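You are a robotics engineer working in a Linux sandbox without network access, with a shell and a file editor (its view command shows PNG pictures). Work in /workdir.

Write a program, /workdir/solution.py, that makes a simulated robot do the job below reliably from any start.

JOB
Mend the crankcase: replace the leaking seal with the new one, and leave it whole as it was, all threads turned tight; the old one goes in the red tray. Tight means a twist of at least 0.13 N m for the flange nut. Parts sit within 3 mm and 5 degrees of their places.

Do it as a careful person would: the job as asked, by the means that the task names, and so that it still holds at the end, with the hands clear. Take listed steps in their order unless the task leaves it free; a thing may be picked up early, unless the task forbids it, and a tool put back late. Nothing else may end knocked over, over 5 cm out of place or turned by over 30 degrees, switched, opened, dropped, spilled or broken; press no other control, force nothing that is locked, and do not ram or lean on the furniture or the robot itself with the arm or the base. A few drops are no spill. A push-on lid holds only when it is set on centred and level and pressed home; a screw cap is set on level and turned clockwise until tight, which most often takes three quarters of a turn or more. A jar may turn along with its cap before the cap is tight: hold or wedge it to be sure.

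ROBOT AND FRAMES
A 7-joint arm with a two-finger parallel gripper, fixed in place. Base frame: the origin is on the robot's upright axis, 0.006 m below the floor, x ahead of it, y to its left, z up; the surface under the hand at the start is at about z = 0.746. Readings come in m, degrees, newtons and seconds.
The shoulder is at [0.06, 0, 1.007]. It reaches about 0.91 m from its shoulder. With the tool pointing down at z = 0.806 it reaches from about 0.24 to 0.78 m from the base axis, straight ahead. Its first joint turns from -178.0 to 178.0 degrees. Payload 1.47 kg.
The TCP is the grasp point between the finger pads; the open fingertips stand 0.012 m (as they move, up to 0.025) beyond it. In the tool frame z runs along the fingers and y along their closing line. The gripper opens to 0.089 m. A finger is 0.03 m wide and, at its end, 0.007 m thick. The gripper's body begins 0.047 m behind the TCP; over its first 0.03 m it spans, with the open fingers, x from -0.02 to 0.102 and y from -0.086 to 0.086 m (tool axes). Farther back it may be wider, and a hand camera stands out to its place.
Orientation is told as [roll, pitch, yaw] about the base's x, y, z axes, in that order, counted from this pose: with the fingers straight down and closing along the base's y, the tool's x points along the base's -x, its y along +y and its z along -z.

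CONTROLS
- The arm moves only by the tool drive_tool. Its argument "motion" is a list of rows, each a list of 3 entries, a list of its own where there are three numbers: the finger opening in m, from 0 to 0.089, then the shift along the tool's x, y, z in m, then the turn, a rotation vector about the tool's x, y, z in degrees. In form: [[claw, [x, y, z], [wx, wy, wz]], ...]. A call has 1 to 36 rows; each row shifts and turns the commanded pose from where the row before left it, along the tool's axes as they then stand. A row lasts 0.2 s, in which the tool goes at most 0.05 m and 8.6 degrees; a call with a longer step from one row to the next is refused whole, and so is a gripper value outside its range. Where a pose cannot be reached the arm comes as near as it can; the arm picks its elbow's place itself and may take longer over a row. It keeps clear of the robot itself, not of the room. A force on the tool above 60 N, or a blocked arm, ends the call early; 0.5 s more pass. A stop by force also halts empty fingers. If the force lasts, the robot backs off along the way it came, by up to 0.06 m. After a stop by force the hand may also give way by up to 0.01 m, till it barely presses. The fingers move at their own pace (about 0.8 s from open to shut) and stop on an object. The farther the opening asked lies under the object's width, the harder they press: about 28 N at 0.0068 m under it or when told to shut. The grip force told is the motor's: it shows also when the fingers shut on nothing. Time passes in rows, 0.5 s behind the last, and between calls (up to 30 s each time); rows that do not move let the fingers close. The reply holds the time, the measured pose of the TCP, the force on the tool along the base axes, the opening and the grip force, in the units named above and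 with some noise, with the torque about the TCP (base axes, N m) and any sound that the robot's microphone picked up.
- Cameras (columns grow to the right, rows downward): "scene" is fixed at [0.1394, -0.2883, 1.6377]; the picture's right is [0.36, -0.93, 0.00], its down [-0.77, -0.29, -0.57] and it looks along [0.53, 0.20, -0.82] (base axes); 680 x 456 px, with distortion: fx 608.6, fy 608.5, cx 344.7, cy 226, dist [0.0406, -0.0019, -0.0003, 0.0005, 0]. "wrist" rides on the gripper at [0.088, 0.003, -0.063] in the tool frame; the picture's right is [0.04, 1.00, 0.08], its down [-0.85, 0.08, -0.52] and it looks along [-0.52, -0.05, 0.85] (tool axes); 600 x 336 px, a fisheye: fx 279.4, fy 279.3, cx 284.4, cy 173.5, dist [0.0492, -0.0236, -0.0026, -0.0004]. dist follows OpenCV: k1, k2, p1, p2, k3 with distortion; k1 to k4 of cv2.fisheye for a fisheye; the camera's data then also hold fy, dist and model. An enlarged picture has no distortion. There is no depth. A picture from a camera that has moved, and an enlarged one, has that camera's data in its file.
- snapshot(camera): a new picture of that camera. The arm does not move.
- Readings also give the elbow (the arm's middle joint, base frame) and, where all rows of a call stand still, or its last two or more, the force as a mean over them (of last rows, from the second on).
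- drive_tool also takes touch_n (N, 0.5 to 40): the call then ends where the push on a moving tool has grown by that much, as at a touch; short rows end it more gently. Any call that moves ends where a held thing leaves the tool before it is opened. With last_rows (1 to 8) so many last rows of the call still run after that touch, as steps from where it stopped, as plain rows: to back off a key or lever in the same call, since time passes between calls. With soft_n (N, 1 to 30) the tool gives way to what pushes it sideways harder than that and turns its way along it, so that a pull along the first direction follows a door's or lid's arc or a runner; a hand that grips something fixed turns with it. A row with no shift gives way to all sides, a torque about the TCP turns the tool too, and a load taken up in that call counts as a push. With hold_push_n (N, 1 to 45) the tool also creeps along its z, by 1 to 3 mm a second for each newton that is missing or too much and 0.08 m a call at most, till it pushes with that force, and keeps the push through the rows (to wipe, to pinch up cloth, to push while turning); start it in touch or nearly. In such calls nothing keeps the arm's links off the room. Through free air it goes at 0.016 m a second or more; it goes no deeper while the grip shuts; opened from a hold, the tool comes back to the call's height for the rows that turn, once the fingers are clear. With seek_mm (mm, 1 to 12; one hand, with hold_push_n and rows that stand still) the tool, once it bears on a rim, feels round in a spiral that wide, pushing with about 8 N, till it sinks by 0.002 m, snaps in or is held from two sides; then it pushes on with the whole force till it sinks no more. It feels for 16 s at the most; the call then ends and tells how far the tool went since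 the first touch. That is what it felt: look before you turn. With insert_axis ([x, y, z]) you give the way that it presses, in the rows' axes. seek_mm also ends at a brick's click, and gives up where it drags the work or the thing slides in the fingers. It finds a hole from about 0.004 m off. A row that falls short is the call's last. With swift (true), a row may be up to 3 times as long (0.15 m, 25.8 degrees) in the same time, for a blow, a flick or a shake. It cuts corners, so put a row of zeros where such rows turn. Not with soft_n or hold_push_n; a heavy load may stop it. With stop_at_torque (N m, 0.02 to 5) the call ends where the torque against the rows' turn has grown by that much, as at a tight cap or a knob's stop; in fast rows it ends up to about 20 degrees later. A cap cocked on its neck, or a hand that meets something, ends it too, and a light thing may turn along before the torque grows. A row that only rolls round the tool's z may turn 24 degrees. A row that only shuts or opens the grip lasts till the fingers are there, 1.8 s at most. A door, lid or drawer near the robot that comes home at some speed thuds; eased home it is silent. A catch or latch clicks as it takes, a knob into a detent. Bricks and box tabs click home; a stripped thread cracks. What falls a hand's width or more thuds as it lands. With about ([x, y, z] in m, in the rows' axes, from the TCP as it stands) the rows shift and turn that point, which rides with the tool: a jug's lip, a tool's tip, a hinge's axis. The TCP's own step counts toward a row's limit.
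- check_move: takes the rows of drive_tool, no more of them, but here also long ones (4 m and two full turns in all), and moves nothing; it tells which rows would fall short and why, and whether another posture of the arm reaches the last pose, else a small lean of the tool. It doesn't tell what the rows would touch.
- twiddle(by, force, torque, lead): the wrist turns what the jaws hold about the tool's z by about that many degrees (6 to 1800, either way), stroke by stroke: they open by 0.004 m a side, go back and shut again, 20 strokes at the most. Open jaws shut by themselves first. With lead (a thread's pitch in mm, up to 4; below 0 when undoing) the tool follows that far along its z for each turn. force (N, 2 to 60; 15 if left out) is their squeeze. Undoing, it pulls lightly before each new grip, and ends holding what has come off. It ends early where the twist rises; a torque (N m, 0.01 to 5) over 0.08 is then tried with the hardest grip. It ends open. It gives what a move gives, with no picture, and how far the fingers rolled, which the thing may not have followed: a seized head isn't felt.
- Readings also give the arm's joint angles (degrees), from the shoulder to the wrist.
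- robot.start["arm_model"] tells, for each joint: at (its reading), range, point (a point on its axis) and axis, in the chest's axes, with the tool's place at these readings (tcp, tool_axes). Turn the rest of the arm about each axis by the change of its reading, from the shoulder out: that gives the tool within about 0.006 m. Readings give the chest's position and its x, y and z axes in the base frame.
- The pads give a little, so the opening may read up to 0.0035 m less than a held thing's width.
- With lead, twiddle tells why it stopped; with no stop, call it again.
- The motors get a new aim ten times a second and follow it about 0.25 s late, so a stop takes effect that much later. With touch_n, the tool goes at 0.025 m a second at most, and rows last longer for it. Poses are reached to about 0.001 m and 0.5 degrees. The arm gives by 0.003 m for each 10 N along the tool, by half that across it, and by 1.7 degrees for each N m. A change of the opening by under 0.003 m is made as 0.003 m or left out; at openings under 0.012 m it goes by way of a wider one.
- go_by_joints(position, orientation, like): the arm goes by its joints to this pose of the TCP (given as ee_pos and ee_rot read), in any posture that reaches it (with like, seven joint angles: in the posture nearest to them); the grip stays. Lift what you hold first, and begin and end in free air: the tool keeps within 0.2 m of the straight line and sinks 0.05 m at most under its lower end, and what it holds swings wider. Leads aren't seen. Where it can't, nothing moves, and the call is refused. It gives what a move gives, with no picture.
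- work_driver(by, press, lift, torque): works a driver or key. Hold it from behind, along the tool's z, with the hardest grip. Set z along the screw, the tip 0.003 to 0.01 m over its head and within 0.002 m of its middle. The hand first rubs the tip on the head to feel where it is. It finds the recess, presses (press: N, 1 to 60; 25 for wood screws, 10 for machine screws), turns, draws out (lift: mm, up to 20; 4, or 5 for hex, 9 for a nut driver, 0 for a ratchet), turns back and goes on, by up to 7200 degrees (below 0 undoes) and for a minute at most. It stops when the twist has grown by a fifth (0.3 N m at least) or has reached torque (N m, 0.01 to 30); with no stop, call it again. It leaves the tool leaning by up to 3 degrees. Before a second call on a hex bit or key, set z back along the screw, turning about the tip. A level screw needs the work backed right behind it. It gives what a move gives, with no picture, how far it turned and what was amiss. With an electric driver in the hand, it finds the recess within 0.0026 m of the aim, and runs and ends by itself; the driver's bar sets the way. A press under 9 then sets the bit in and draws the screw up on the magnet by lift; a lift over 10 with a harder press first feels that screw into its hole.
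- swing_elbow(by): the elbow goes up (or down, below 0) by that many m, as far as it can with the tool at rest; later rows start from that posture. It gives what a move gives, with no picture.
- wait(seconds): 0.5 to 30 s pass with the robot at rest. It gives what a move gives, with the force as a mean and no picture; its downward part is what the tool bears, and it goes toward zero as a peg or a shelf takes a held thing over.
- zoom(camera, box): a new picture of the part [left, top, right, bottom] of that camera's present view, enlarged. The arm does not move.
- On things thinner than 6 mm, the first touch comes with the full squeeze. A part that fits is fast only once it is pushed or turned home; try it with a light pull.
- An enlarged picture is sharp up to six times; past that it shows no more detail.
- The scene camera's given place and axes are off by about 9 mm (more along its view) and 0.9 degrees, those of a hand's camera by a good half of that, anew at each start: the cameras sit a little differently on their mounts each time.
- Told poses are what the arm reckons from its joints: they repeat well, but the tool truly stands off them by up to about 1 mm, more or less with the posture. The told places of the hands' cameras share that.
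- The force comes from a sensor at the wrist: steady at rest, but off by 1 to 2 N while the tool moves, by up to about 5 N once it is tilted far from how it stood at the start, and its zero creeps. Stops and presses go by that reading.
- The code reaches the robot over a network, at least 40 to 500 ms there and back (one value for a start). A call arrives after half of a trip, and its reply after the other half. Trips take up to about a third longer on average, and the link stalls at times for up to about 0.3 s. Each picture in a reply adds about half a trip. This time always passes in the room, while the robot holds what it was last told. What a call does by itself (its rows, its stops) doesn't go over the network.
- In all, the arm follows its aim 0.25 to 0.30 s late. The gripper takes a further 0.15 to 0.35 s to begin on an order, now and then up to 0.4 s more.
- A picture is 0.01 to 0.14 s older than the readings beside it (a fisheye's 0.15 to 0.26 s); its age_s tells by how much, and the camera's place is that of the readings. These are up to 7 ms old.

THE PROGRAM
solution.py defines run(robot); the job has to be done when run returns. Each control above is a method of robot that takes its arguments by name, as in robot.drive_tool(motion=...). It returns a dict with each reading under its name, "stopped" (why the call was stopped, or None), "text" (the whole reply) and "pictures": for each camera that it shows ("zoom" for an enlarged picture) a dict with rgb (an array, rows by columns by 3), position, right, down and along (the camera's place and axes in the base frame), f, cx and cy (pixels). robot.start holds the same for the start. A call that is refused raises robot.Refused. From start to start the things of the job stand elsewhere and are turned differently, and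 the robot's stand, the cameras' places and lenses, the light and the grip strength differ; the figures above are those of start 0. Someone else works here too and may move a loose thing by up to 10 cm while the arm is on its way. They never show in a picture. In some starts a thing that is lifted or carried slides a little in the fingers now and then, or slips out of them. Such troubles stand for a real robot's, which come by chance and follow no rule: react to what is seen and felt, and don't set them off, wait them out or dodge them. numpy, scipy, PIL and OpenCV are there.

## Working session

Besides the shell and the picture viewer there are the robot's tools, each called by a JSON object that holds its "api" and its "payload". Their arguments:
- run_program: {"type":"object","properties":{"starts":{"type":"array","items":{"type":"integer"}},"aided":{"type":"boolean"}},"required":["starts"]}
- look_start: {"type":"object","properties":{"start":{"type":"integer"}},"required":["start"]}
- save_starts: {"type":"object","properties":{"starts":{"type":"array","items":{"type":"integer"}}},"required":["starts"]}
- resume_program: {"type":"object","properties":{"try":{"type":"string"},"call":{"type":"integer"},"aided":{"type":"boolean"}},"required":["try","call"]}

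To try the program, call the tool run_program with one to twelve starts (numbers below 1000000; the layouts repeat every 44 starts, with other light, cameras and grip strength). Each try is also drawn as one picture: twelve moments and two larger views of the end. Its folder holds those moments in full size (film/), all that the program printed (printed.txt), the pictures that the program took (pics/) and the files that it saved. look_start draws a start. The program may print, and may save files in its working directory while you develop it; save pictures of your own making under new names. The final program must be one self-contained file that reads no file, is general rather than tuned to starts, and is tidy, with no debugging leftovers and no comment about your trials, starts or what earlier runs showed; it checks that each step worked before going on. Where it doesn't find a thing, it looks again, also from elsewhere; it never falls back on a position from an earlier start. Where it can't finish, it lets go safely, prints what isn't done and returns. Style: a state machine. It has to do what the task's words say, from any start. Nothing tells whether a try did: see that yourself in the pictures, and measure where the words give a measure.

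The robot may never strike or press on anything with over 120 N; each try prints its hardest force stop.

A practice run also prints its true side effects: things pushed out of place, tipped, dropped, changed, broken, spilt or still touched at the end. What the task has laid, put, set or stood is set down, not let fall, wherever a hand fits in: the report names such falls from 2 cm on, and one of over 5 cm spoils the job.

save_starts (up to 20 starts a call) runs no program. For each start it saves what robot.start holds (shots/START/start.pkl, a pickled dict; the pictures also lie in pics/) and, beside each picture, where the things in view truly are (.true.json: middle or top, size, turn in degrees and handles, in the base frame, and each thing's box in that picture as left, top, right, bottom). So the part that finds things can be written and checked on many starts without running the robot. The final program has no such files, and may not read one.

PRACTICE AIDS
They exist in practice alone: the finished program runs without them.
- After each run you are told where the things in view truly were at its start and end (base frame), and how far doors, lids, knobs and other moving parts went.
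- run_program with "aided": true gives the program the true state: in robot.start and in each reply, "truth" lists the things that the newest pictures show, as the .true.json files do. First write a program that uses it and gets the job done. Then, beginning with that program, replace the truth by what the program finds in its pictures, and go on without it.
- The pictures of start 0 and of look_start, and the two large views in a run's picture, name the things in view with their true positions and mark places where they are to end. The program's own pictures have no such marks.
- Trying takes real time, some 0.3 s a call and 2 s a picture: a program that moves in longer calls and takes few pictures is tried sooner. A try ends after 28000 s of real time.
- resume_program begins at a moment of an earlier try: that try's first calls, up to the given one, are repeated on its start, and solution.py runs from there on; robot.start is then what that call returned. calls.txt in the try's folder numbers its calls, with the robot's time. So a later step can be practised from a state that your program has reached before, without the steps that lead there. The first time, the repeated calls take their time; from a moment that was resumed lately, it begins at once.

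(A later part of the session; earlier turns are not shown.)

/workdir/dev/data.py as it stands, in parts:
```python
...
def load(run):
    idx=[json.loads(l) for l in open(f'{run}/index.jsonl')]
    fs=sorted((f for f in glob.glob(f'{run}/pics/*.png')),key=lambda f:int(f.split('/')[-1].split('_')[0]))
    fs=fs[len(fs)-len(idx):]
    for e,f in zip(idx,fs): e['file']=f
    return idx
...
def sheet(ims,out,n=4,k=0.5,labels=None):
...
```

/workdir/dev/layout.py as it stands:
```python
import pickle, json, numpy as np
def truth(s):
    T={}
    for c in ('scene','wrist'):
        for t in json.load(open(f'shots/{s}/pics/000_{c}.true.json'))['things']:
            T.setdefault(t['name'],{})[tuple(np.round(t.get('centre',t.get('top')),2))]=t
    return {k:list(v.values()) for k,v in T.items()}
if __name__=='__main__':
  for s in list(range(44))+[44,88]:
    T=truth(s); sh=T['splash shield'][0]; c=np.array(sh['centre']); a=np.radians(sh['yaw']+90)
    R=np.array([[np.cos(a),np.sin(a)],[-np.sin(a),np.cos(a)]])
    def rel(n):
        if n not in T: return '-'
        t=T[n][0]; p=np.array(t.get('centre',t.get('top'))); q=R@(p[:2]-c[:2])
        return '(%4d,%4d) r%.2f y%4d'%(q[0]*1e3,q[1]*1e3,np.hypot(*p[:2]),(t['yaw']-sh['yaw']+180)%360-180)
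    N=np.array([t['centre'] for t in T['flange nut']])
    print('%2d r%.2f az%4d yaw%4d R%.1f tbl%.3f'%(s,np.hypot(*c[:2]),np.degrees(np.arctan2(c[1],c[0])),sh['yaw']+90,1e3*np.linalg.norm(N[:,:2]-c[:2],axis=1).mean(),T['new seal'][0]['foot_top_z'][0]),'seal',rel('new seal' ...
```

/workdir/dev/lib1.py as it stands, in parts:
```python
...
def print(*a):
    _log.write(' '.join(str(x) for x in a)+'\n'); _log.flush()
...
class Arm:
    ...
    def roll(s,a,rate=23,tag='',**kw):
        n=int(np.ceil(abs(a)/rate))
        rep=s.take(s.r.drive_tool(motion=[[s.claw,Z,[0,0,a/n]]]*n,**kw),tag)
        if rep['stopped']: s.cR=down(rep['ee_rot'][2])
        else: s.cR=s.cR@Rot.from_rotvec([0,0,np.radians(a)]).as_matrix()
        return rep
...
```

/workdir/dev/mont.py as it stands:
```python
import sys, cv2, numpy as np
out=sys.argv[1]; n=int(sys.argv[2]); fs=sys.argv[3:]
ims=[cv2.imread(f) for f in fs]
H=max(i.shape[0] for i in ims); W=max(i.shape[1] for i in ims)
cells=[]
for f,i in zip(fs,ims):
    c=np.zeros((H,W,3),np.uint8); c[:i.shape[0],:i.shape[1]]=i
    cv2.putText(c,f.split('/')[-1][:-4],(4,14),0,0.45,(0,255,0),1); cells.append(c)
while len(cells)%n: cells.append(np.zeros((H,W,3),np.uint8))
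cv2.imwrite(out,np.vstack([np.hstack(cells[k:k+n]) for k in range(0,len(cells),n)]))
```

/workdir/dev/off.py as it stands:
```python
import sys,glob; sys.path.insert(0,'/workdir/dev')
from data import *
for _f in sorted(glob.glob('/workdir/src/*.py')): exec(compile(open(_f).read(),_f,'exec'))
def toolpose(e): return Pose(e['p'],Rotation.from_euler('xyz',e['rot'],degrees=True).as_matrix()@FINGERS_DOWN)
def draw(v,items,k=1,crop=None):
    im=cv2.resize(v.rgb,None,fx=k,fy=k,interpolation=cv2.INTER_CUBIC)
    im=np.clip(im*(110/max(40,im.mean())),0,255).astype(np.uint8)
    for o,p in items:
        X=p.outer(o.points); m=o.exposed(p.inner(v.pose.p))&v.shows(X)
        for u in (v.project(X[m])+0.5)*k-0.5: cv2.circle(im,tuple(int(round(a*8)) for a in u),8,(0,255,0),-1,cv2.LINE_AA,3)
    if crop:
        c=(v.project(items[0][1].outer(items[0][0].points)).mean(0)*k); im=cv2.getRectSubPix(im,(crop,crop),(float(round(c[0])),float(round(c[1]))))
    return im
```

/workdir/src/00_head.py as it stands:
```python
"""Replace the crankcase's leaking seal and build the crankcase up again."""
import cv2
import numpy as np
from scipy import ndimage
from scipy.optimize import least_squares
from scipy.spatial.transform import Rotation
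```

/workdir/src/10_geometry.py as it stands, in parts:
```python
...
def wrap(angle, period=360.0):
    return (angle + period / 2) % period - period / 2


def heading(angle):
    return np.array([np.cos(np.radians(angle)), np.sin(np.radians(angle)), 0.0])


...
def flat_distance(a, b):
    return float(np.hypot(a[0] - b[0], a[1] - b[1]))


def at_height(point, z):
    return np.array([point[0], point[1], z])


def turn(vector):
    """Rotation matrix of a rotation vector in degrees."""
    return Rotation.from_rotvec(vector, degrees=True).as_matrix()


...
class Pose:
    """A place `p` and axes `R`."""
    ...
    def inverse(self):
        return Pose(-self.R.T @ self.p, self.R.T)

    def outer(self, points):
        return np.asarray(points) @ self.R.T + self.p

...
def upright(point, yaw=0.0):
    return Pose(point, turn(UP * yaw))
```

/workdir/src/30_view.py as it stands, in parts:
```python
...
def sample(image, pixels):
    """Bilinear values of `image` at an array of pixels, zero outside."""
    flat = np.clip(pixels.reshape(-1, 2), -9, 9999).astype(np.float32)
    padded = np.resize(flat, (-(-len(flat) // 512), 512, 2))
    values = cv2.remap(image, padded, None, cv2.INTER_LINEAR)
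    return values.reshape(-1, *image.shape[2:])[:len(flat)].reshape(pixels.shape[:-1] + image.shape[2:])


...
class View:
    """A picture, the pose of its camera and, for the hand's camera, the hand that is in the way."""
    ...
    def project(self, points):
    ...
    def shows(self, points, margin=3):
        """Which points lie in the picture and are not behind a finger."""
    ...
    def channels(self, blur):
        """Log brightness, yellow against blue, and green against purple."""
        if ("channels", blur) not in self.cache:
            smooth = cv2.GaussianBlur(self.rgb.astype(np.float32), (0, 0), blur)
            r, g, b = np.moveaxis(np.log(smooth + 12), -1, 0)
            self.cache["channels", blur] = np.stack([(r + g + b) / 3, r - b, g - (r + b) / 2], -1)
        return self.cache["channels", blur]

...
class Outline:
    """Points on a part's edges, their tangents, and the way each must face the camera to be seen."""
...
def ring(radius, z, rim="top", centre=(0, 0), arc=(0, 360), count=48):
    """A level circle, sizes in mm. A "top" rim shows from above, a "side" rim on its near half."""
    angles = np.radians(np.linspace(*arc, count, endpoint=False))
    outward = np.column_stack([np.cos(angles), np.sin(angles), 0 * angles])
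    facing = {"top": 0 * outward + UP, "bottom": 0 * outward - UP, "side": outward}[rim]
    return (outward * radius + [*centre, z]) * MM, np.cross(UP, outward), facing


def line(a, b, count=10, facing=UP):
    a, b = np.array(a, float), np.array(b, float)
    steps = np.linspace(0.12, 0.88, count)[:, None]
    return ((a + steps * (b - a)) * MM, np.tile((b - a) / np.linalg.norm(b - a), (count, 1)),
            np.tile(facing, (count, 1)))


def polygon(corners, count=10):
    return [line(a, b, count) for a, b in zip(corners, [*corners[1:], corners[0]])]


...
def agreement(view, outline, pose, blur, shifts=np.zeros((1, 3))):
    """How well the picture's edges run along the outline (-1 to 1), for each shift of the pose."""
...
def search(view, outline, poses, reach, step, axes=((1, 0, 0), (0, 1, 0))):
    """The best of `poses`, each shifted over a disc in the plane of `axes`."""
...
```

View /workdir/view/m.png

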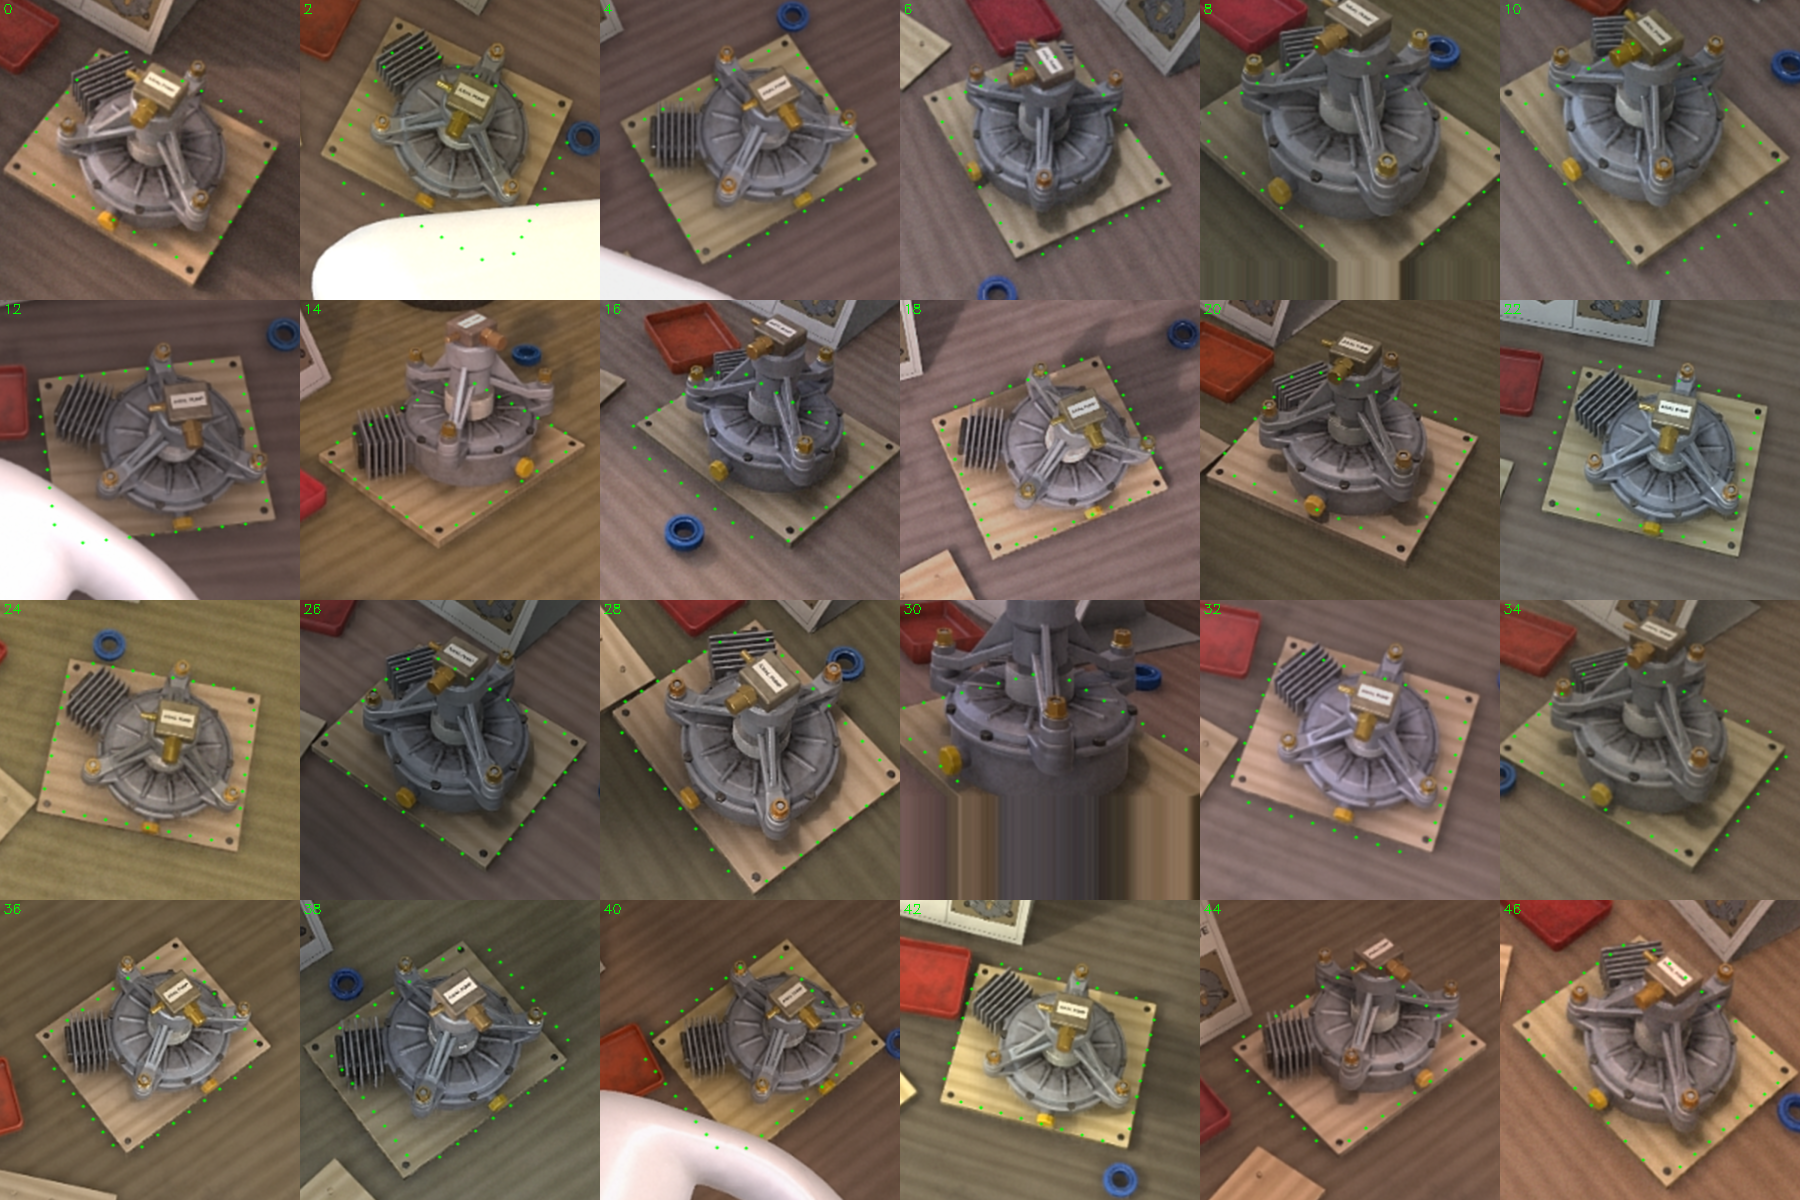

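```bash
cd /workdir && cat > src/40_spot.py <<'E'
# ---------------------------------------------------------------- spotting things from afar

CELL = 3 * MM
PLAN = np.stack(np.meshgrid(np.arange(-0.1, 1.0, CELL), np.arange(-0.95, 0.95, CELL), [0.0],
                            indexing="ij"), -1)[:, :, 0]


def plan_cell(point):
    cell = np.round((np.asarray(point) - PLAN[0, 0])[..., :2] / CELL).astype(int)
    return tuple(np.moveaxis(np.clip(cell, 0, np.array(PLAN.shape[:2]) - 1), -1, 0))


def from_above(view, z):
    """The picture's colour channels laid on the plan at height z, and which cells it shows."""
    points = PLAN + UP * z
    return sample(view.channels(0.8), view.project(points)), view.shows(points)


def local_mean(values, shown, size):
    blurred = [cv2.GaussianBlur(v.astype(np.float32), (0, 0), size / CELL) for v in (values * shown, shown)]
    return blurred[0] / np.maximum(blurred[1], 1e-3)


def spot_crankcase(view, table):
    """The pose that best puts the crankcase's brass marks round a grey body, and its score (up to 1)."""
    layers = {}
    for z in {mark[2] for mark in BRASS_MARKS}:
        colours, shown = from_above(view, table + z)
        yellow = colours[..., 1] + colours[..., 2]
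        spots = local_mean(yellow, shown, 4 * MM) - local_mean(yellow, shown, 13 * MM)
        spots = 0.7 * ndimage.maximum_filter(spots * shown, 3) + 0.3 * ndimage.maximum_filter(spots * shown, 5)
        layers[z] = np.tanh(spots / 0.2)
    colours, shown = from_above(view, table + 0.06)
    yellow = colours[..., 1] + colours[..., 2]
    grey = np.tanh((local_mean(yellow, shown, 0.09) - local_mean(yellow, shown, 0.04)) / 0.06) * shown
    best = 0.0, None
    for yaw in range(0, 360, 3):
        score = 2 * grey
        for mark in BRASS_MARKS:
            score += np.roll(layers[mark[2]], -np.round(turn(UP * yaw) @ mark / CELL).astype(int)[:2], (0, 1))
        cell = np.unravel_index(score.argmax(), score.shape)
        if score[cell] > best[0]:
            best = score[cell], upright(at_height(PLAN[cell], table), wrap(yaw))
    return best[0] / (2 + len(BRASS_MARKS)), best[1]


E
cat > src/35_models.py <<'E'
BRASS_MARKS = [heading(a) * 0.0885 + UP * 0.097 for a in (0, 120, 240)] + [np.array([-0.031, 0, 0.163]), np.array([-0.083, 0, 0.03])]
E
cat > dev/t_spot.py <<'E'
import sys,pickle,time; sys.path.insert(0,'dev')
from off import *
from layout import truth
for st in list(range(48))+[88,89]:
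    d=pickle.load(open(f'shots/{st}/start.pkl','rb')); T=truth(st)
    c=np.array(T['splash shield'][0]['centre']); a=T['splash shield'][0]['yaw']+90
    out=[]
    for cam in ('scene','wrist'):
        t=time.time(); sc,p=spot_crankcase(View(d['pictures'][cam]),0.742)
        out.append('%s %.2f err %4.0f %4.0f (%.1fs)'%(cam,sc,flat_distance(p.p,c)*1e3,wrap(p.yaw-a),time.time()-t))
    print(st,*out)
E
python3 dev/t_spot.py
```

```text
0 scene 0.90 err   18    0 (0.2s) wrist 0.84 err    9    0 (0.2s)
1 scene 0.96 err   36   -1 (0.2s) wrist 0.90 err   16    5 (0.2s)
2 scene 0.75 err   19    2 (0.2s) wrist 0.95 err    7   -1 (0.2s)
3 scene 0.88 err    7    2 (0.2s) wrist 0.95 err    7   -1 (0.2s)
4 scene 0.92 err    8    1 (0.2s) wrist 0.96 err   10    1 (0.2s)
5 scene 0.99 err   11    3 (0.2s) wrist 0.92 err   23    0 (0.2s)
6 scene 0.96 err   10    1 (0.2s) wrist 0.81 err   29    1 (0.2s)
7 scene 0.85 err   19   -1 (0.2s) wrist 0.94 err   12   -1 (0.2s)
8 scene 0.98 err   15    1 (0.2s) wrist 0.98 err   13   -2 (0.2s)
9 scene 0.98 err   11   -2 (0.2s) wrist 0.97 err    9    1 (0.2s)
10 scene 0.99 err   23   -1 (0.2s) wrist 0.98 err   19   -1 (0.2s)
11 scene 0.89 err   18   -2 (0.2s) wrist 0.90 err    9   -2 (0.2s)
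12 scene 0.83 err    6    3 (0.2s) wrist 0.99 err   13    0 (0.2s)
13 scene 0.97 err   21    2 (0.2s) wrist 0.95 err    8    2 (0.2s)
14 scene 0.97 err    8    0 (0.2s) wrist 0.93 err    4   -3 (0.2s)
15 scene 0.98 err    7   -1 (0.2s) wrist 0.97 err    8   -1 (0.2s)
16 scene 0.99 err   18    1 (0.2s) wrist 0.99 err   18    1 (0.2s)
17 scene 0.99 err    4    1 (0.2s) wrist 0.97 err    6    1 (0.2s)
18 scene 0.88 err   16    1 (0.2s) wrist 0.82 err   19    7 (0.2s)
19 scene 0.99 err   10   -2 (0.2s) wrist 0.93 err    9   -2 (0.2s)
20 scene 0.97 err   19   -2 (0.2s) wrist 0.89 err   13   -5 (0.2s)
21 scene 0.91 err   11   -1 (0.2s) wrist 0.94 err    5   -1 (0.2s)
22 scene 0.93 err   14    2 (0.2s) wrist 0.96 err   10    2 (0.2s)
23 scene 0.98 err   24    0 (0.2s) wrist 0.99 err    8    3 (0.2s)
24 scene 0.94 err    9   -1 (0.2s) wrist 0.99 err   28   -1 (0.2s)
25 scene 0.97 err    7    0 (0.2s) wrist 0.94 err    4    0 (0.2s)
26 scene 0.98 err    4    0 (0.2s) wrist 0.90 err   16    0 (0.2s)
27 scene 0.98 err    6    0 (0.2s) wrist 0.83 err   11    9 (0.2s)
28 scene 0.98 err    4    0 (0.2s) wrist 0.91 err   22    3 (0.2s)
29 scene 0.95 err   36    0 (0.2s) wrist 0.96 err   11    0 (0.2s)
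30 scene 0.95 err   17    1 (0.2s) wrist 0.94 err   26    1 (0.2s)
31 scene 0.97 err   18    1 (0.2s) wrist 0.97 err   10   -2 (0.2s)
32 scene 0.93 err   10   -2 (0.2s) wrist 0.84 err    9   -2 (0.2s)
33 scene 0.97 err   19    2 (0.2s) wrist 0.96 err    7    2 (0.2s)
34 scene 0.97 err   12    1 (0.2s) wrist 0.72 err   17    1 (0.2s)
35 scene 0.99 err   20   -1 (0.2s) wrist 0.98 err   17   -1 (0.2s)
36 scene 0.90 err    3    2 (0.2s) wrist 0.88 err   21   -4 (0.2s)
37 scene 0.73 err   22   -1 (0.2s) wrist 0.96 err   14    2 (0.2s)
38 scene 0.92 err   15    1 (0.2s) wrist 0.92 err    4    1 (0.2s)
39 scene 0.93 err   37    2 (0.2s) wrist 0.96 err   10   -1 (0.2s)
40 scene 0.96 err   19    0 (0.2s) wrist 0.97 err   17    0 (0.2s)
41 scene 0.98 err   27    1 (0.2s) wrist 0.98 err    4    1 (0.2s)
42 scene 0.93 err    8    1 (0.2s) wrist 0.96 err   25   10 (0.2s)
43 scene 0.76 err    8    1 (0.2s) wrist 0.96 err   11    1 (0.2s)
44 scene 0.95 err   10    0 (0.2s) wrist 0.79 err   12    0 (0.2s)
45 scene 0.94 err   23    2 (0.2s) wrist 0.92 err   21   -1 (0.2s)
46 scene 0.98 err    6   -1 (0.2s) wrist 0.56 err  321  -10 (0.2s)
47 scene 0.91 err   23   -1 (0.2s) wrist 0.84 err    4   -1 (0.2s)
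88 scene 0.92 err    4    0 (0.2s) wrist 0.96 err   13    0 (0.2s)
89 scene 0.99 err    8   -1 (0.2s) wrist 0.96 err   22   -4 (0.2s)
```

```bash
cd /workdir && python3 dev/mont.py view/m.png 3 shots/{1,17,25,34,30,14}/pics/000_scene.png shots/{1,17,25}/pics/000_wrist.png; python3 - <<'E'
import sys; sys.path.insert(0,'dev')
from data import *
for e in load('runs/009_start1')[:2]: print([t for t in e['truth'] if t['name'] in('leaflet','engine flywheel','red tray','peg board')])
E
```

```text
[{'name': 'red tray', 'top': [0.681, 0.024, 0.739], 'size': [0.111, 0.082], 'yaw': -97.0}, {'name': 'peg board', 'centre': [0.499, 0.055, 0.742], 'size': [0.151, 0.09, 0.014], 'yaw': -124.0, 'tilt': 0, 'foot_top_z': [0.735, 0.749]}]
[{'name': 'red tray', 'top': [0.681, 0.024, 0.739], 'size': [0.111, 0.082], 'yaw': -97.0}, {'name': 'peg board', 'centre': [0.499, 0.055, 0.742], 'size': [0.151, 0.09, 0.014], 'yaw': -124.0, 'tilt': 0, 'foot_top_z': [0.735, 0.749]}]
```

View /workdir/view/m.png

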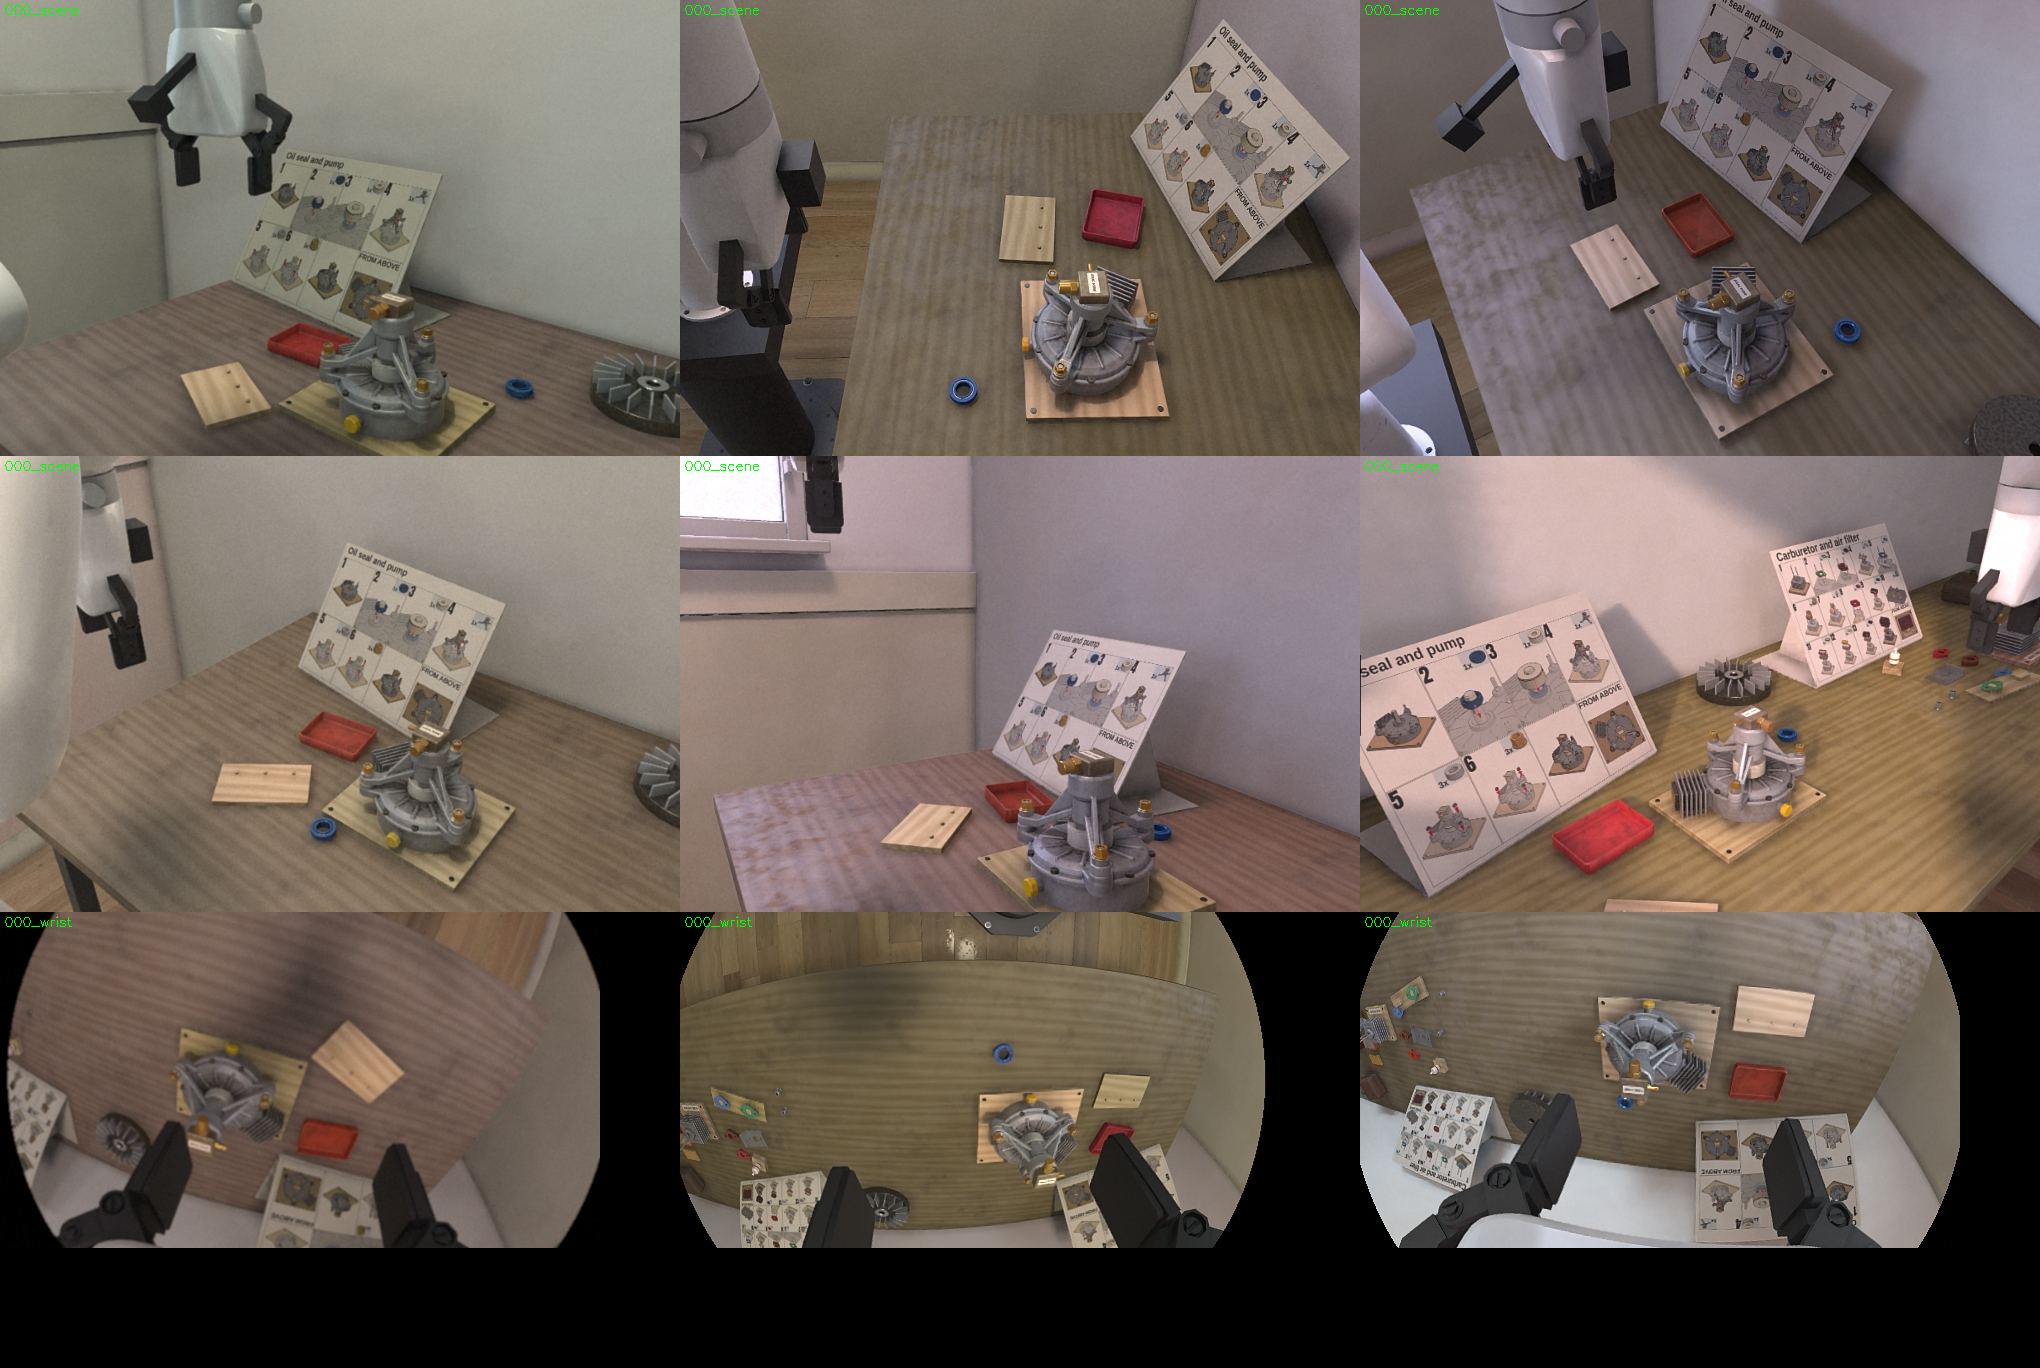

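```bash
cd /workdir && python3 - <<'E'
import sys,pickle; sys.path.insert(0,'dev')
from off import *
from layout import truth
D={17:{0:(451,136),1:(538,281),2:(669,158),3:(543,19)},34:{0:(299,211),2:(505,148),3:(348,87),1:(440,293)},25:{0:(300,125),1:(440,241),2:(533,89)},30:{0:(312,292),3:(372,174),2:(506,195)},14:{0:(66,440),1:(298,294),2:(227,137)}}
ims=[]
for st,C in D.items():
    d=pickle.load(open(f'shots/{st}/start.pkl','rb')); T=truth(st); v=View(d['pictures']['scene'])
    case=upright(at_height(T['splash shield'][0]['centre'],T['new seal'][0]['foot_top_z'][0]),T['splash shield'][0]['yaw']+90)
    def frame(x): return case@upright([x[0],x[1],0],x[2])@Pose([0,0,0],turn([0,-x[5],0]))
    def res(x):
        P=frame(x).outer([[0,x[3],0],[0,0,0],[x[4],0,0],[x[4],x[3],0]])
        return np.concatenate([v.project(P[i])-u for i,u in C.items()]+[[(x[5]-60)*0.02]])
    r=least_squares(res,[0.2,0.05,0,0.4,0.3,60]); print(st,r.x.round(3),r.fun.round(1))
    a,b=np.meshgrid(np.arange(0.32,-0.02,-0.0008),np.arange(0.44,-0.02,-0.0008),indexing='ij')
    ims.append(sample(v.rgb,v.project(frame(r.x).outer(np.stack([a,b,0*a],-1)))))
sheet(ims,'view/m.png',3,1)
E
```

```text
17 [ 0.236  0.141 13.44   0.393  0.277 61.175] [ 0.9  0.1 -0.8 -0.3  0.7  0.1 -0.9  0.1  0. ]
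34 [ 0.155  0.071 -9.039  0.375  0.268 59.257] [ 0.5 -0.7  0.5 -0.9 -0.5  1.1 -0.5  0.6 -0. ]
25 [ 0.216  0.143 11.641  0.413  0.298 57.761] [ 0. -0.  0.  0. -0. -0. -0.]
30 [ 0.165  0.18  -0.813  0.404  0.292 58.807] [ 0.  0. -0. -0. -0.  0. -0.]
14 [2.2300e-01 9.0000e-03 8.7040e+00 4.5700e-01 3.1900e-01 6.0199e+01] [-0. -0.  0. -0. -0.  0.  0.]
```

View /workdir/view/m.png

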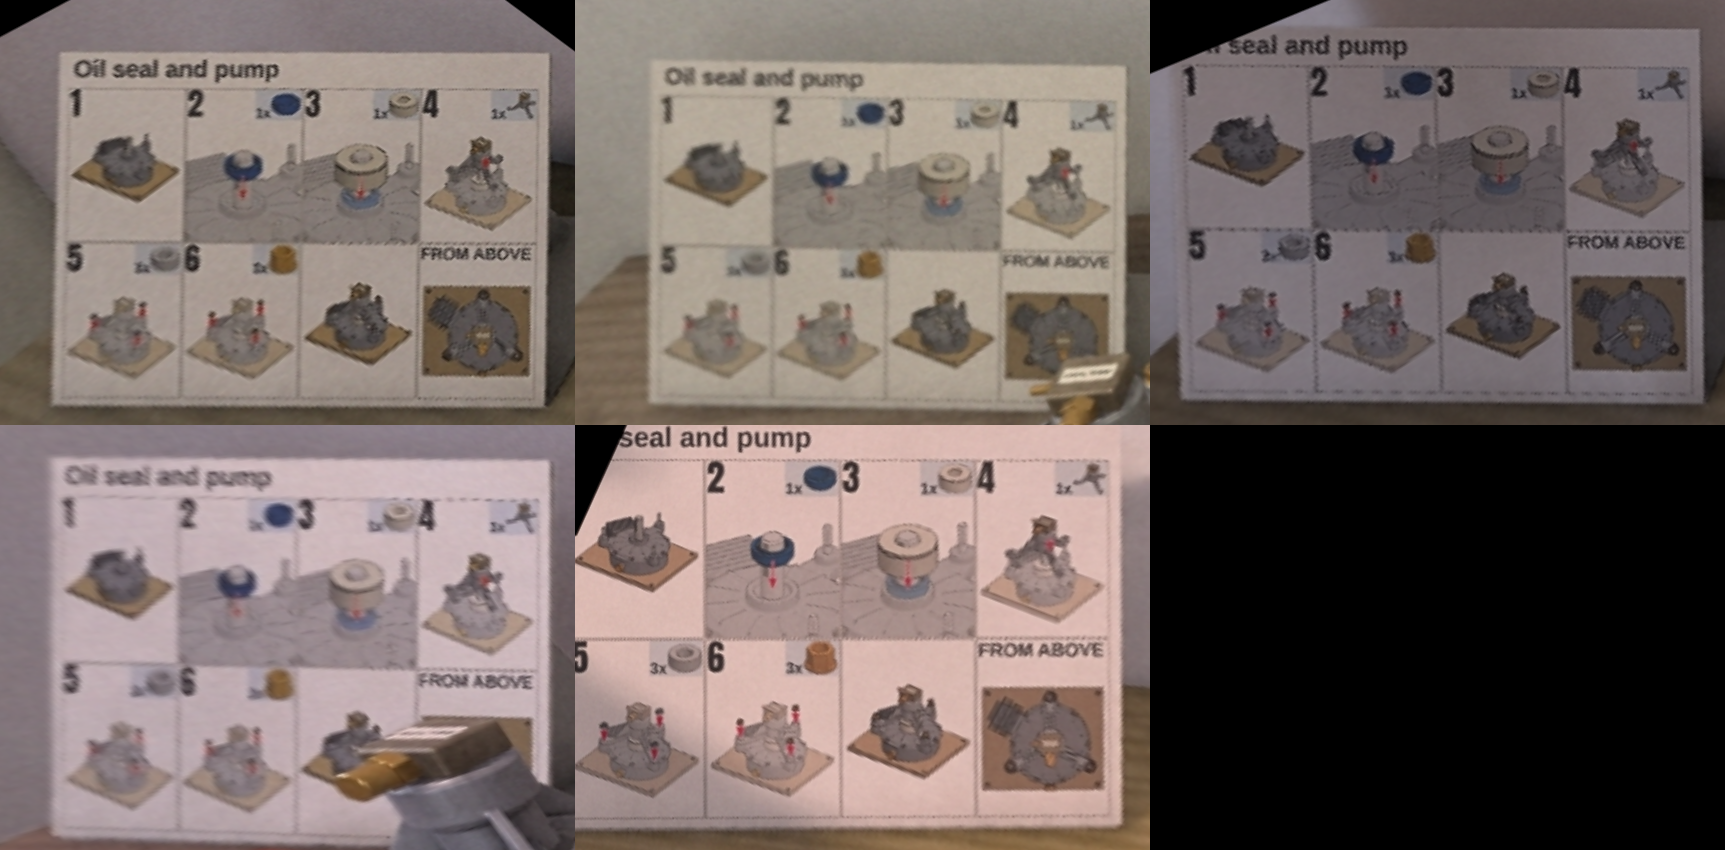

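```bash
cd /workdir && cat > src/35_models.py <<'E'
# ---------------------------------------------------------------- the parts, at their nominal size

STUD_CIRCLE = 88.5 * MM
STUD_BEARINGS = (0, 120, 240)
STUD = 3.8 * MM, 100.9 * MM          # radius, and height of the top over the table
SHAFT = 10.4 * MM, 135 * MM
THREAD_LEAD = 1.25 * MM
THREAD_LENGTH = 7.0 * MM
LABEL_HEIGHT = 176.2 * MM
TRAY_FLOOR, TRAY_RIM = 4 * MM, 21 * MM
PLATE = np.array([[-87, -102], [106, 131]]) * MM
LEAFLET_WIDTH, LEAFLET_DEPTH, LEAFLET_HEIGHT = 0.41, 0.145, 0.25
BRASS_MARKS = [heading(a) * STUD_CIRCLE + UP * 0.097 for a in STUD_BEARINGS] + [
    np.array([-0.031, 0, 0.163]), np.array([-0.083, 0, 0.03])]
# Bulks are upright cylinders (x, y, radius, top) that enclose a thing.
CASTING_BULK = np.array([(0, 0, 80, 68), (0, 0, 25, 78), (0, 0, 11, 135), (50, 87, 45, 66), (-83, 0, 12, 42)]
                        + [(*heading(a)[:2] * 88.5, r, top) for a in STUD_BEARINGS
                           for r, top in ((15, 73), (4, 101))]) * MM


@dataclass
class Kind:
    name: str
    outline: Outline
    bulk: np.ndarray
    seat: float                      # height of its underside over the table when fitted
    post: tuple                      # what it is slid over
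    pinch: np.ndarray                # the point between the finger pads
    width: float                     # across the pinch
    bite: float                      # how far the fingertips go past the pinch
    gap: float = 12 * MM             # how much wider the fingers open
    squeeze: float = 8 * MM          # how much narrower they shut
    period: float = 0.0              # the turn after which it looks the same; 0 if round
    sides: tuple = tuple(range(0, 360, 15))    # where the camera may point while it is gripped


def label_edges(z):
    return polygon([(6.7, 16, z), (-6.7, 16, z), (-6.7, -16, z), (6.7, -16, z)], 14)


def pump_outline():
    curves = label_edges(103.2)
    for angle in STUD_BEARINGS:
        foot = heading(angle)[:2] * STUD_CIRCLE / MM
        curves += [ring(4.4, 10.7, centre=foot, count=20),
                   ring(10.5, 10, centre=foot, arc=(angle - 90, angle + 90), count=16)]
    return Outline(curves, np.array([(0, 0, 27, 20, 70), (0, 0, 21, 70, 102)]) * MM)


def seal_kind(name, squeeze):
    outline = Outline([ring(19.25, 13.5, count=72), ring(14.3, 13.5), ring(13.25, 13.5)])
    return Kind(name, outline, np.array([(0, 0, 19.3, 13.5)]) * MM, 73.5 * MM, SHAFT,
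                UP * 9.5 * MM, 38.7 * MM, 3.7 * MM, 13 * MM, squeeze)


LABEL = Outline(label_edges(0))
LEAFLET = Outline([line((145 * up, 0, 250 * up), (145 * up, 410, 250 * up), 16) for up in (0, 0.46, 0.9, 1)]
                  + [line((0, y, 0), (145, y, 250), 10) for y in (0, 107, 205, 303, 410)])
NUT = Kind("nut", Outline(polygon([heading(a) * 7.25 + UP * 10.6 for a in range(0, 360, 60)], 8)
                          + [ring(4.08, 10.6), ring(8.0, 0, "side")]),
           np.array([(0, 0, 8.1, 10.6)]) * MM, 91.2 * MM, STUD, UP * 6.3 * MM, 12.7 * MM, 3 * MM,
           gap=9 * MM, period=60, sides=tuple(range(0, 360, 60)))
SPACER = Kind("spacer", Outline([ring(9.45, 7.5, count=60), ring(4.2, 7.2), ring(9.3, 0, "side")]),
              np.array([(0, 0, 9.5, 7.5)]) * MM, 83.7 * MM, STUD, UP * 3.8 * MM, 19 * MM, 2.2 * MM)
PUMP = Kind("pump", pump_outline(),
            np.array([(0, 0, 38, 104), (-32, 0, 16, 102)]
                     + [(*heading(a)[:2] * out, 14, top) for a in STUD_BEARINGS
                        for out, top in ((45, 45), (66, 28), (88.5, 11))]) * MM,
            73 * MM, SHAFT, np.array([-13, 0, 94]) * MM, 64 * MM, 5.5 * MM,
            gap=25 * MM, squeeze=13 * MM, period=360, sides=(-90,))
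SHIELD = Kind("splash shield", Outline([ring(27.05, 24, count=72), ring(11.05, 24), ring(27, 0, "side", count=72)]),
              np.array([(0, 0, 27.2, 24)]) * MM, 67.3 * MM, SHAFT, UP * 15 * MM, 54.5 * MM, 6 * MM, 16 * MM)
OLD_SEAL = seal_kind("leaking seal", 8 * MM)
NEW_SEAL = seal_kind("new seal", 2.5 * MM)


E
cat >> src/40_spot.py <<'E'
def peaks(values, least, apart, count=3):
    """The plan's points with the highest values, each with its value."""
    tops = (values == ndimage.maximum_filter(values, int(apart / CELL))) & (values > least)
    return sorted(zip(values[tops], PLAN[tops]), key=lambda peak: -peak[0])[:count]


def spot_blue(view, table):
    """Places with a blue patch of a seal's size."""
    colours, shown = from_above(view, table + 0.01)
    blue = -colours[..., 1]
    patch = local_mean(blue, shown, 0.01) - local_mean(blue, shown, 0.04)
    return peaks(patch * shown, 0.25, 0.06)


def spot_trays(view, table):
    """Poses of the red patches that have a tray's shape, the reddest first."""
    colours, shown = from_above(view, table + 0.7 * TRAY_RIM)
    red = colours[..., 1] / 2 - colours[..., 2]
    inside, around = local_mean(red, shown, 0.015), local_mean(red, shown, 0.12)
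    for _, point in peaks((inside - around) * shown, 0.25, 0.15):
        cell = plan_cell(point)
        patches, _ = ndimage.label(ndimage.binary_fill_holes(shown & (red > (inside[cell] + around[cell]) / 2)))
        cells = PLAN[patches == patches[cell]][:, :2]
        middle, sides, angle = cv2.minAreaRect(cells.astype(np.float32))
        if 0.065 < min(sides) < 0.125 and 0.09 < max(sides) < 0.16:
            yield upright([*middle, table], angle + 90 * (sides[1] > sides[0]))


def spot_leaflet(view, case):
    """The pose of the leaflet's lower right corner, looked for round the crankcase, and its score."""
    guesses = [case @ upright([0.2, 0, 0], yaw) for yaw in range(-24, 25, 4)]
    pose = search(view, LEAFLET, guesses, 0.3, 8 * MM)
    return agreement(view, LEAFLET, pose, 3.0)[0], pose


def spot_clutter(view, table):
    """Cells of the plan where the picture shows something other than bare table, and all that it shows."""
    colours, shown = from_above(view, table)
    shown = ndimage.binary_erosion(shown, iterations=3)
    contrast = np.linalg.norm([ndimage.gaussian_gradient_magnitude(colours[..., i], 1) for i in range(3)], axis=0)
    return contrast > max(0.035, 3.5 * np.median(contrast[shown])), shown


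E
sed -i 's/^import cv2$/from dataclasses import dataclass\nfrom enum import Enum, auto\n\nimport cv2/' src/00_head.py
cat > dev/t_spot.py <<'E'
import sys,pickle,time; sys.path.insert(0,'dev')
from off import *
from layout import truth
ims=[];cl=[]
for st in list(range(48)):
    d=pickle.load(open(f'shots/{st}/start.pkl','rb')); T=truth(st)
    zt=T['new seal'][0]['foot_top_z'][0]
    case=upright(at_height(T['splash shield'][0]['centre'],zt),T['splash shield'][0]['yaw']+90)
    out=[]
    tool=Pose(d['ee_pos'],Rotation.from_euler('xyz',d['ee_rot'],degrees=True).as_matrix()@FINGERS_DOWN)
    for cam in ('scene','wrist'):
        v=View(d['pictures'][cam]) if cam=='scene' else View(d['pictures'][cam],None,tool,d['width'])
        out.append(cam+' '+' '.join('%.2f/%.0f'%(s,1e3*flat_distance(p,T['new seal'][0]['centre'])) for s,p in spot_blue(v,zt)))
        out.append('tray '+' '.join('%.0f'%(1e3*flat_distance(p.p,T['red tray'][0]['top'])) for p in spot_trays(v,zt)))
        if st%2==0:
            t=time.time(); sc,p=spot_leaflet(View(d['pictures'][cam]),case); q=case.inverse()@p
            out.append('leaf %.2f (%.0f,%.0f,%.0f)'%(sc,*q.p[:2]*1e3,q.yaw))
        out.append('|')
    if st%4==0:
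        c,sh=spot_clutter(v,zt); im=sample(v.rgb,v.project(PLAN+UP*zt)).copy(); im[c]=(0,255,0); im[~sh]=0; cl.append(im[::-1,::-1])
    print(st,*out)
sheet(cl,'view/m.png',3,0.9)
E
time python3 dev/t_spot.py
```

```text
0 scene 0.45/11 tray 12 leaf 0.56 (133,84,-4) | wrist 0.53/8 0.25/462 tray 4 leaf 0.52 (135,76,-4) |
1 scene 0.74/19 tray 21 | wrist  tray 6 |
2 scene 0.45/31 tray 26 leaf 0.58 (191,67,-8) | wrist 0.49/1 tray 4 leaf 0.37 (162,69,-12) |
3 scene 0.63/8 tray 42 | wrist 0.84/8 tray 9 |
4 scene 0.57/13 tray 15 leaf 0.37 (221,285,4) | wrist  tray 12 leaf 0.30 (214,82,4) |
5 scene 0.79/8 tray 14 | wrist 0.53/4 0.42/971 0.38/251 tray 11 |
6 scene 0.46/13 tray 18 leaf 0.51 (222,62,8) | wrist 0.58/9 0.26/312 tray 15 leaf 0.32 (195,129,8) |
7 scene 0.40/14 tray 17 | wrist 0.54/10 tray 11 |
8 scene 0.64/18 0.27/164 tray 14 leaf 0.53 (163,187,-8) | wrist 0.79/11 0.60/857 0.30/795 tray 10 leaf 0.51 (147,149,-8) |
9 scene 0.66/16 tray 28 | wrist  tray 7 |
10 scene 0.62/30 0.32/220 0.30/716 tray 38 leaf 0.38 (268,106,16) | wrist 0.65/16 tray 13 leaf 0.52 (221,73,8) |
11 scene 0.45/24 0.33/667 tray 25 | wrist 0.59/6 0.50/643 tray  |
12 scene 0.44/4 tray 6 leaf 0.56 (228,35,8) | wrist  tray 8 leaf 0.35 (221,34,4) |
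13 scene 0.58/16 0.32/410 tray 26 | wrist 0.62/18 0.33/377 0.26/455 tray 12 |
14 scene 0.93/7 0.50/593 0.27/505 tray 4 leaf 0.35 (217,23,4) | wrist 1.00/2 0.48/615 0.28/527 tray 3 leaf 0.30 (197,241,20) |
15 scene 0.48/4 tray 5 | wrist 0.46/7 tray 8 |
16 scene 0.67/27 0.34/309 tray 34 leaf 0.50 (264,77,4) | wrist 0.76/10 tray 9 leaf 0.39 (203,56,4) |
17 scene 0.42/3 tray 6 | wrist 0.45/6 0.38/723 0.34/456 tray  |
18 scene 0.45/1 tray 5 leaf 0.42 (170,133,-4) | wrist 0.51/9 0.35/637 tray 11 leaf 0.23 (160,-285,-4) |
19 scene 0.48/6 tray 24 | wrist  tray 8 |
20 scene 0.71/14 0.30/458 0.25/369 tray 13 leaf 0.49 (120,192,-16) | wrist 0.75/5 0.28/452 tray 6 leaf 0.40 (128,193,-16) |
21 scene 0.60/15 0.25/507 tray 11 | wrist 0.25/340 tray 5 |
22 scene 0.52/9 tray 19 leaf 0.54 (169,58,4) | wrist 0.78/7 0.29/622 tray 9 leaf 0.30 (119,62,0) |
23 scene 0.60/34 0.28/689 tray 38 | wrist 0.67/12 tray 7 |
24 scene 0.51/6 tray 4 leaf 0.56 (224,68,-0) | wrist 0.41/916 0.28/808 tray 27 leaf 0.40 (207,64,-4) |
25 scene 0.59/11 tray 12 | wrist 0.68/4 0.47/763 tray 5 |
26 scene 0.60/3 tray 4 leaf 0.39 (194,40,4) | wrist 0.62/13 tray 14 leaf 0.42 (146,43,-8) |
27 scene 0.63/11 tray 8 | wrist 0.67/9 0.26/77 tray 4 |
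28 scene 0.45/17 0.25/131 tray 5 leaf 0.60 (158,92,0) | wrist 0.55/8 tray 7 leaf 0.49 (150,91,0) |
29 scene 0.86/38 tray  | wrist 0.69/11 0.47/659 tray  |
30 scene 0.70/14 tray  leaf 0.47 (169,173,-0) | wrist 0.69/25 0.44/907 tray 21 leaf 0.34 (128,142,-4) |
31 scene 0.57/30 tray 21 | wrist 0.65/5 0.29/613 0.28/451 tray 33 |
32 scene 0.48/22 tray 16 leaf 0.61 (256,38,12) | wrist 0.65/8 0.39/714 0.26/661 tray 14 leaf 0.35 (214,111,16) |
33 scene 0.53/29 tray 24 | wrist 0.55/18 tray 5 |
34 scene 0.53/5 tray 9 leaf 0.48 (109,64,-16) | wrist 0.54/6 tray 11 leaf 0.45 (132,-41,-8) |
35 scene 0.70/6 0.27/315 0.26/564 tray 9 | wrist 0.48/19 0.35/666 tray 15 |
36 scene 0.64/18 0.26/284 tray 9 leaf 0.56 (234,111,0) | wrist 0.71/1 0.61/466 0.50/618 tray 6 leaf 0.25 (155,-279,-4) |
37 scene 0.48/6 tray 6 | wrist 0.63/2 tray 2 |
38 scene 0.48/21 0.25/576 tray 18 leaf 0.33 (213,52,0) | wrist 0.44/14 0.28/744 tray 8 leaf 0.49 (201,33,4) |
39 scene 0.48/28 tray 35 | wrist 0.46/4 tray 10 |
40 scene 0.56/26 0.31/605 0.30/364 tray 24 leaf 0.38 (203,104,4) | wrist 0.67/2 tray 3 leaf 0.30 (218,121,8) |
41 scene 0.46/27 tray 36 | wrist 0.57/6 0.39/393 0.26/359 tray 8 |
42 scene 0.55/2 0.25/267 tray 9 leaf 0.54 (127,79,-4) | wrist 0.65/5 0.51/353 0.44/722 tray 17 leaf 0.28 (200,281,16) |
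43 scene 0.47/7 tray 11 | wrist 0.38/762 0.37/10 tray 10 |
44 scene 0.47/16 tray 11 leaf 0.58 (127,74,-4) | wrist 0.58/4 0.34/891 tray 29 leaf 0.18 (182,-298,0) |
45 scene 0.80/6 tray 15 | wrist 0.57/13 tray 15 |
46 scene 0.67/6 0.27/744 tray 2 leaf 0.55 (187,50,-8) | wrist  tray 7 leaf 0.52 (166,35,-8) |
47 scene 0.46/28 tray 33 | wrist 0.71/9 tray 9 |
real	1m22.384s
user	1m18.857s
sys	0m5.134s
```

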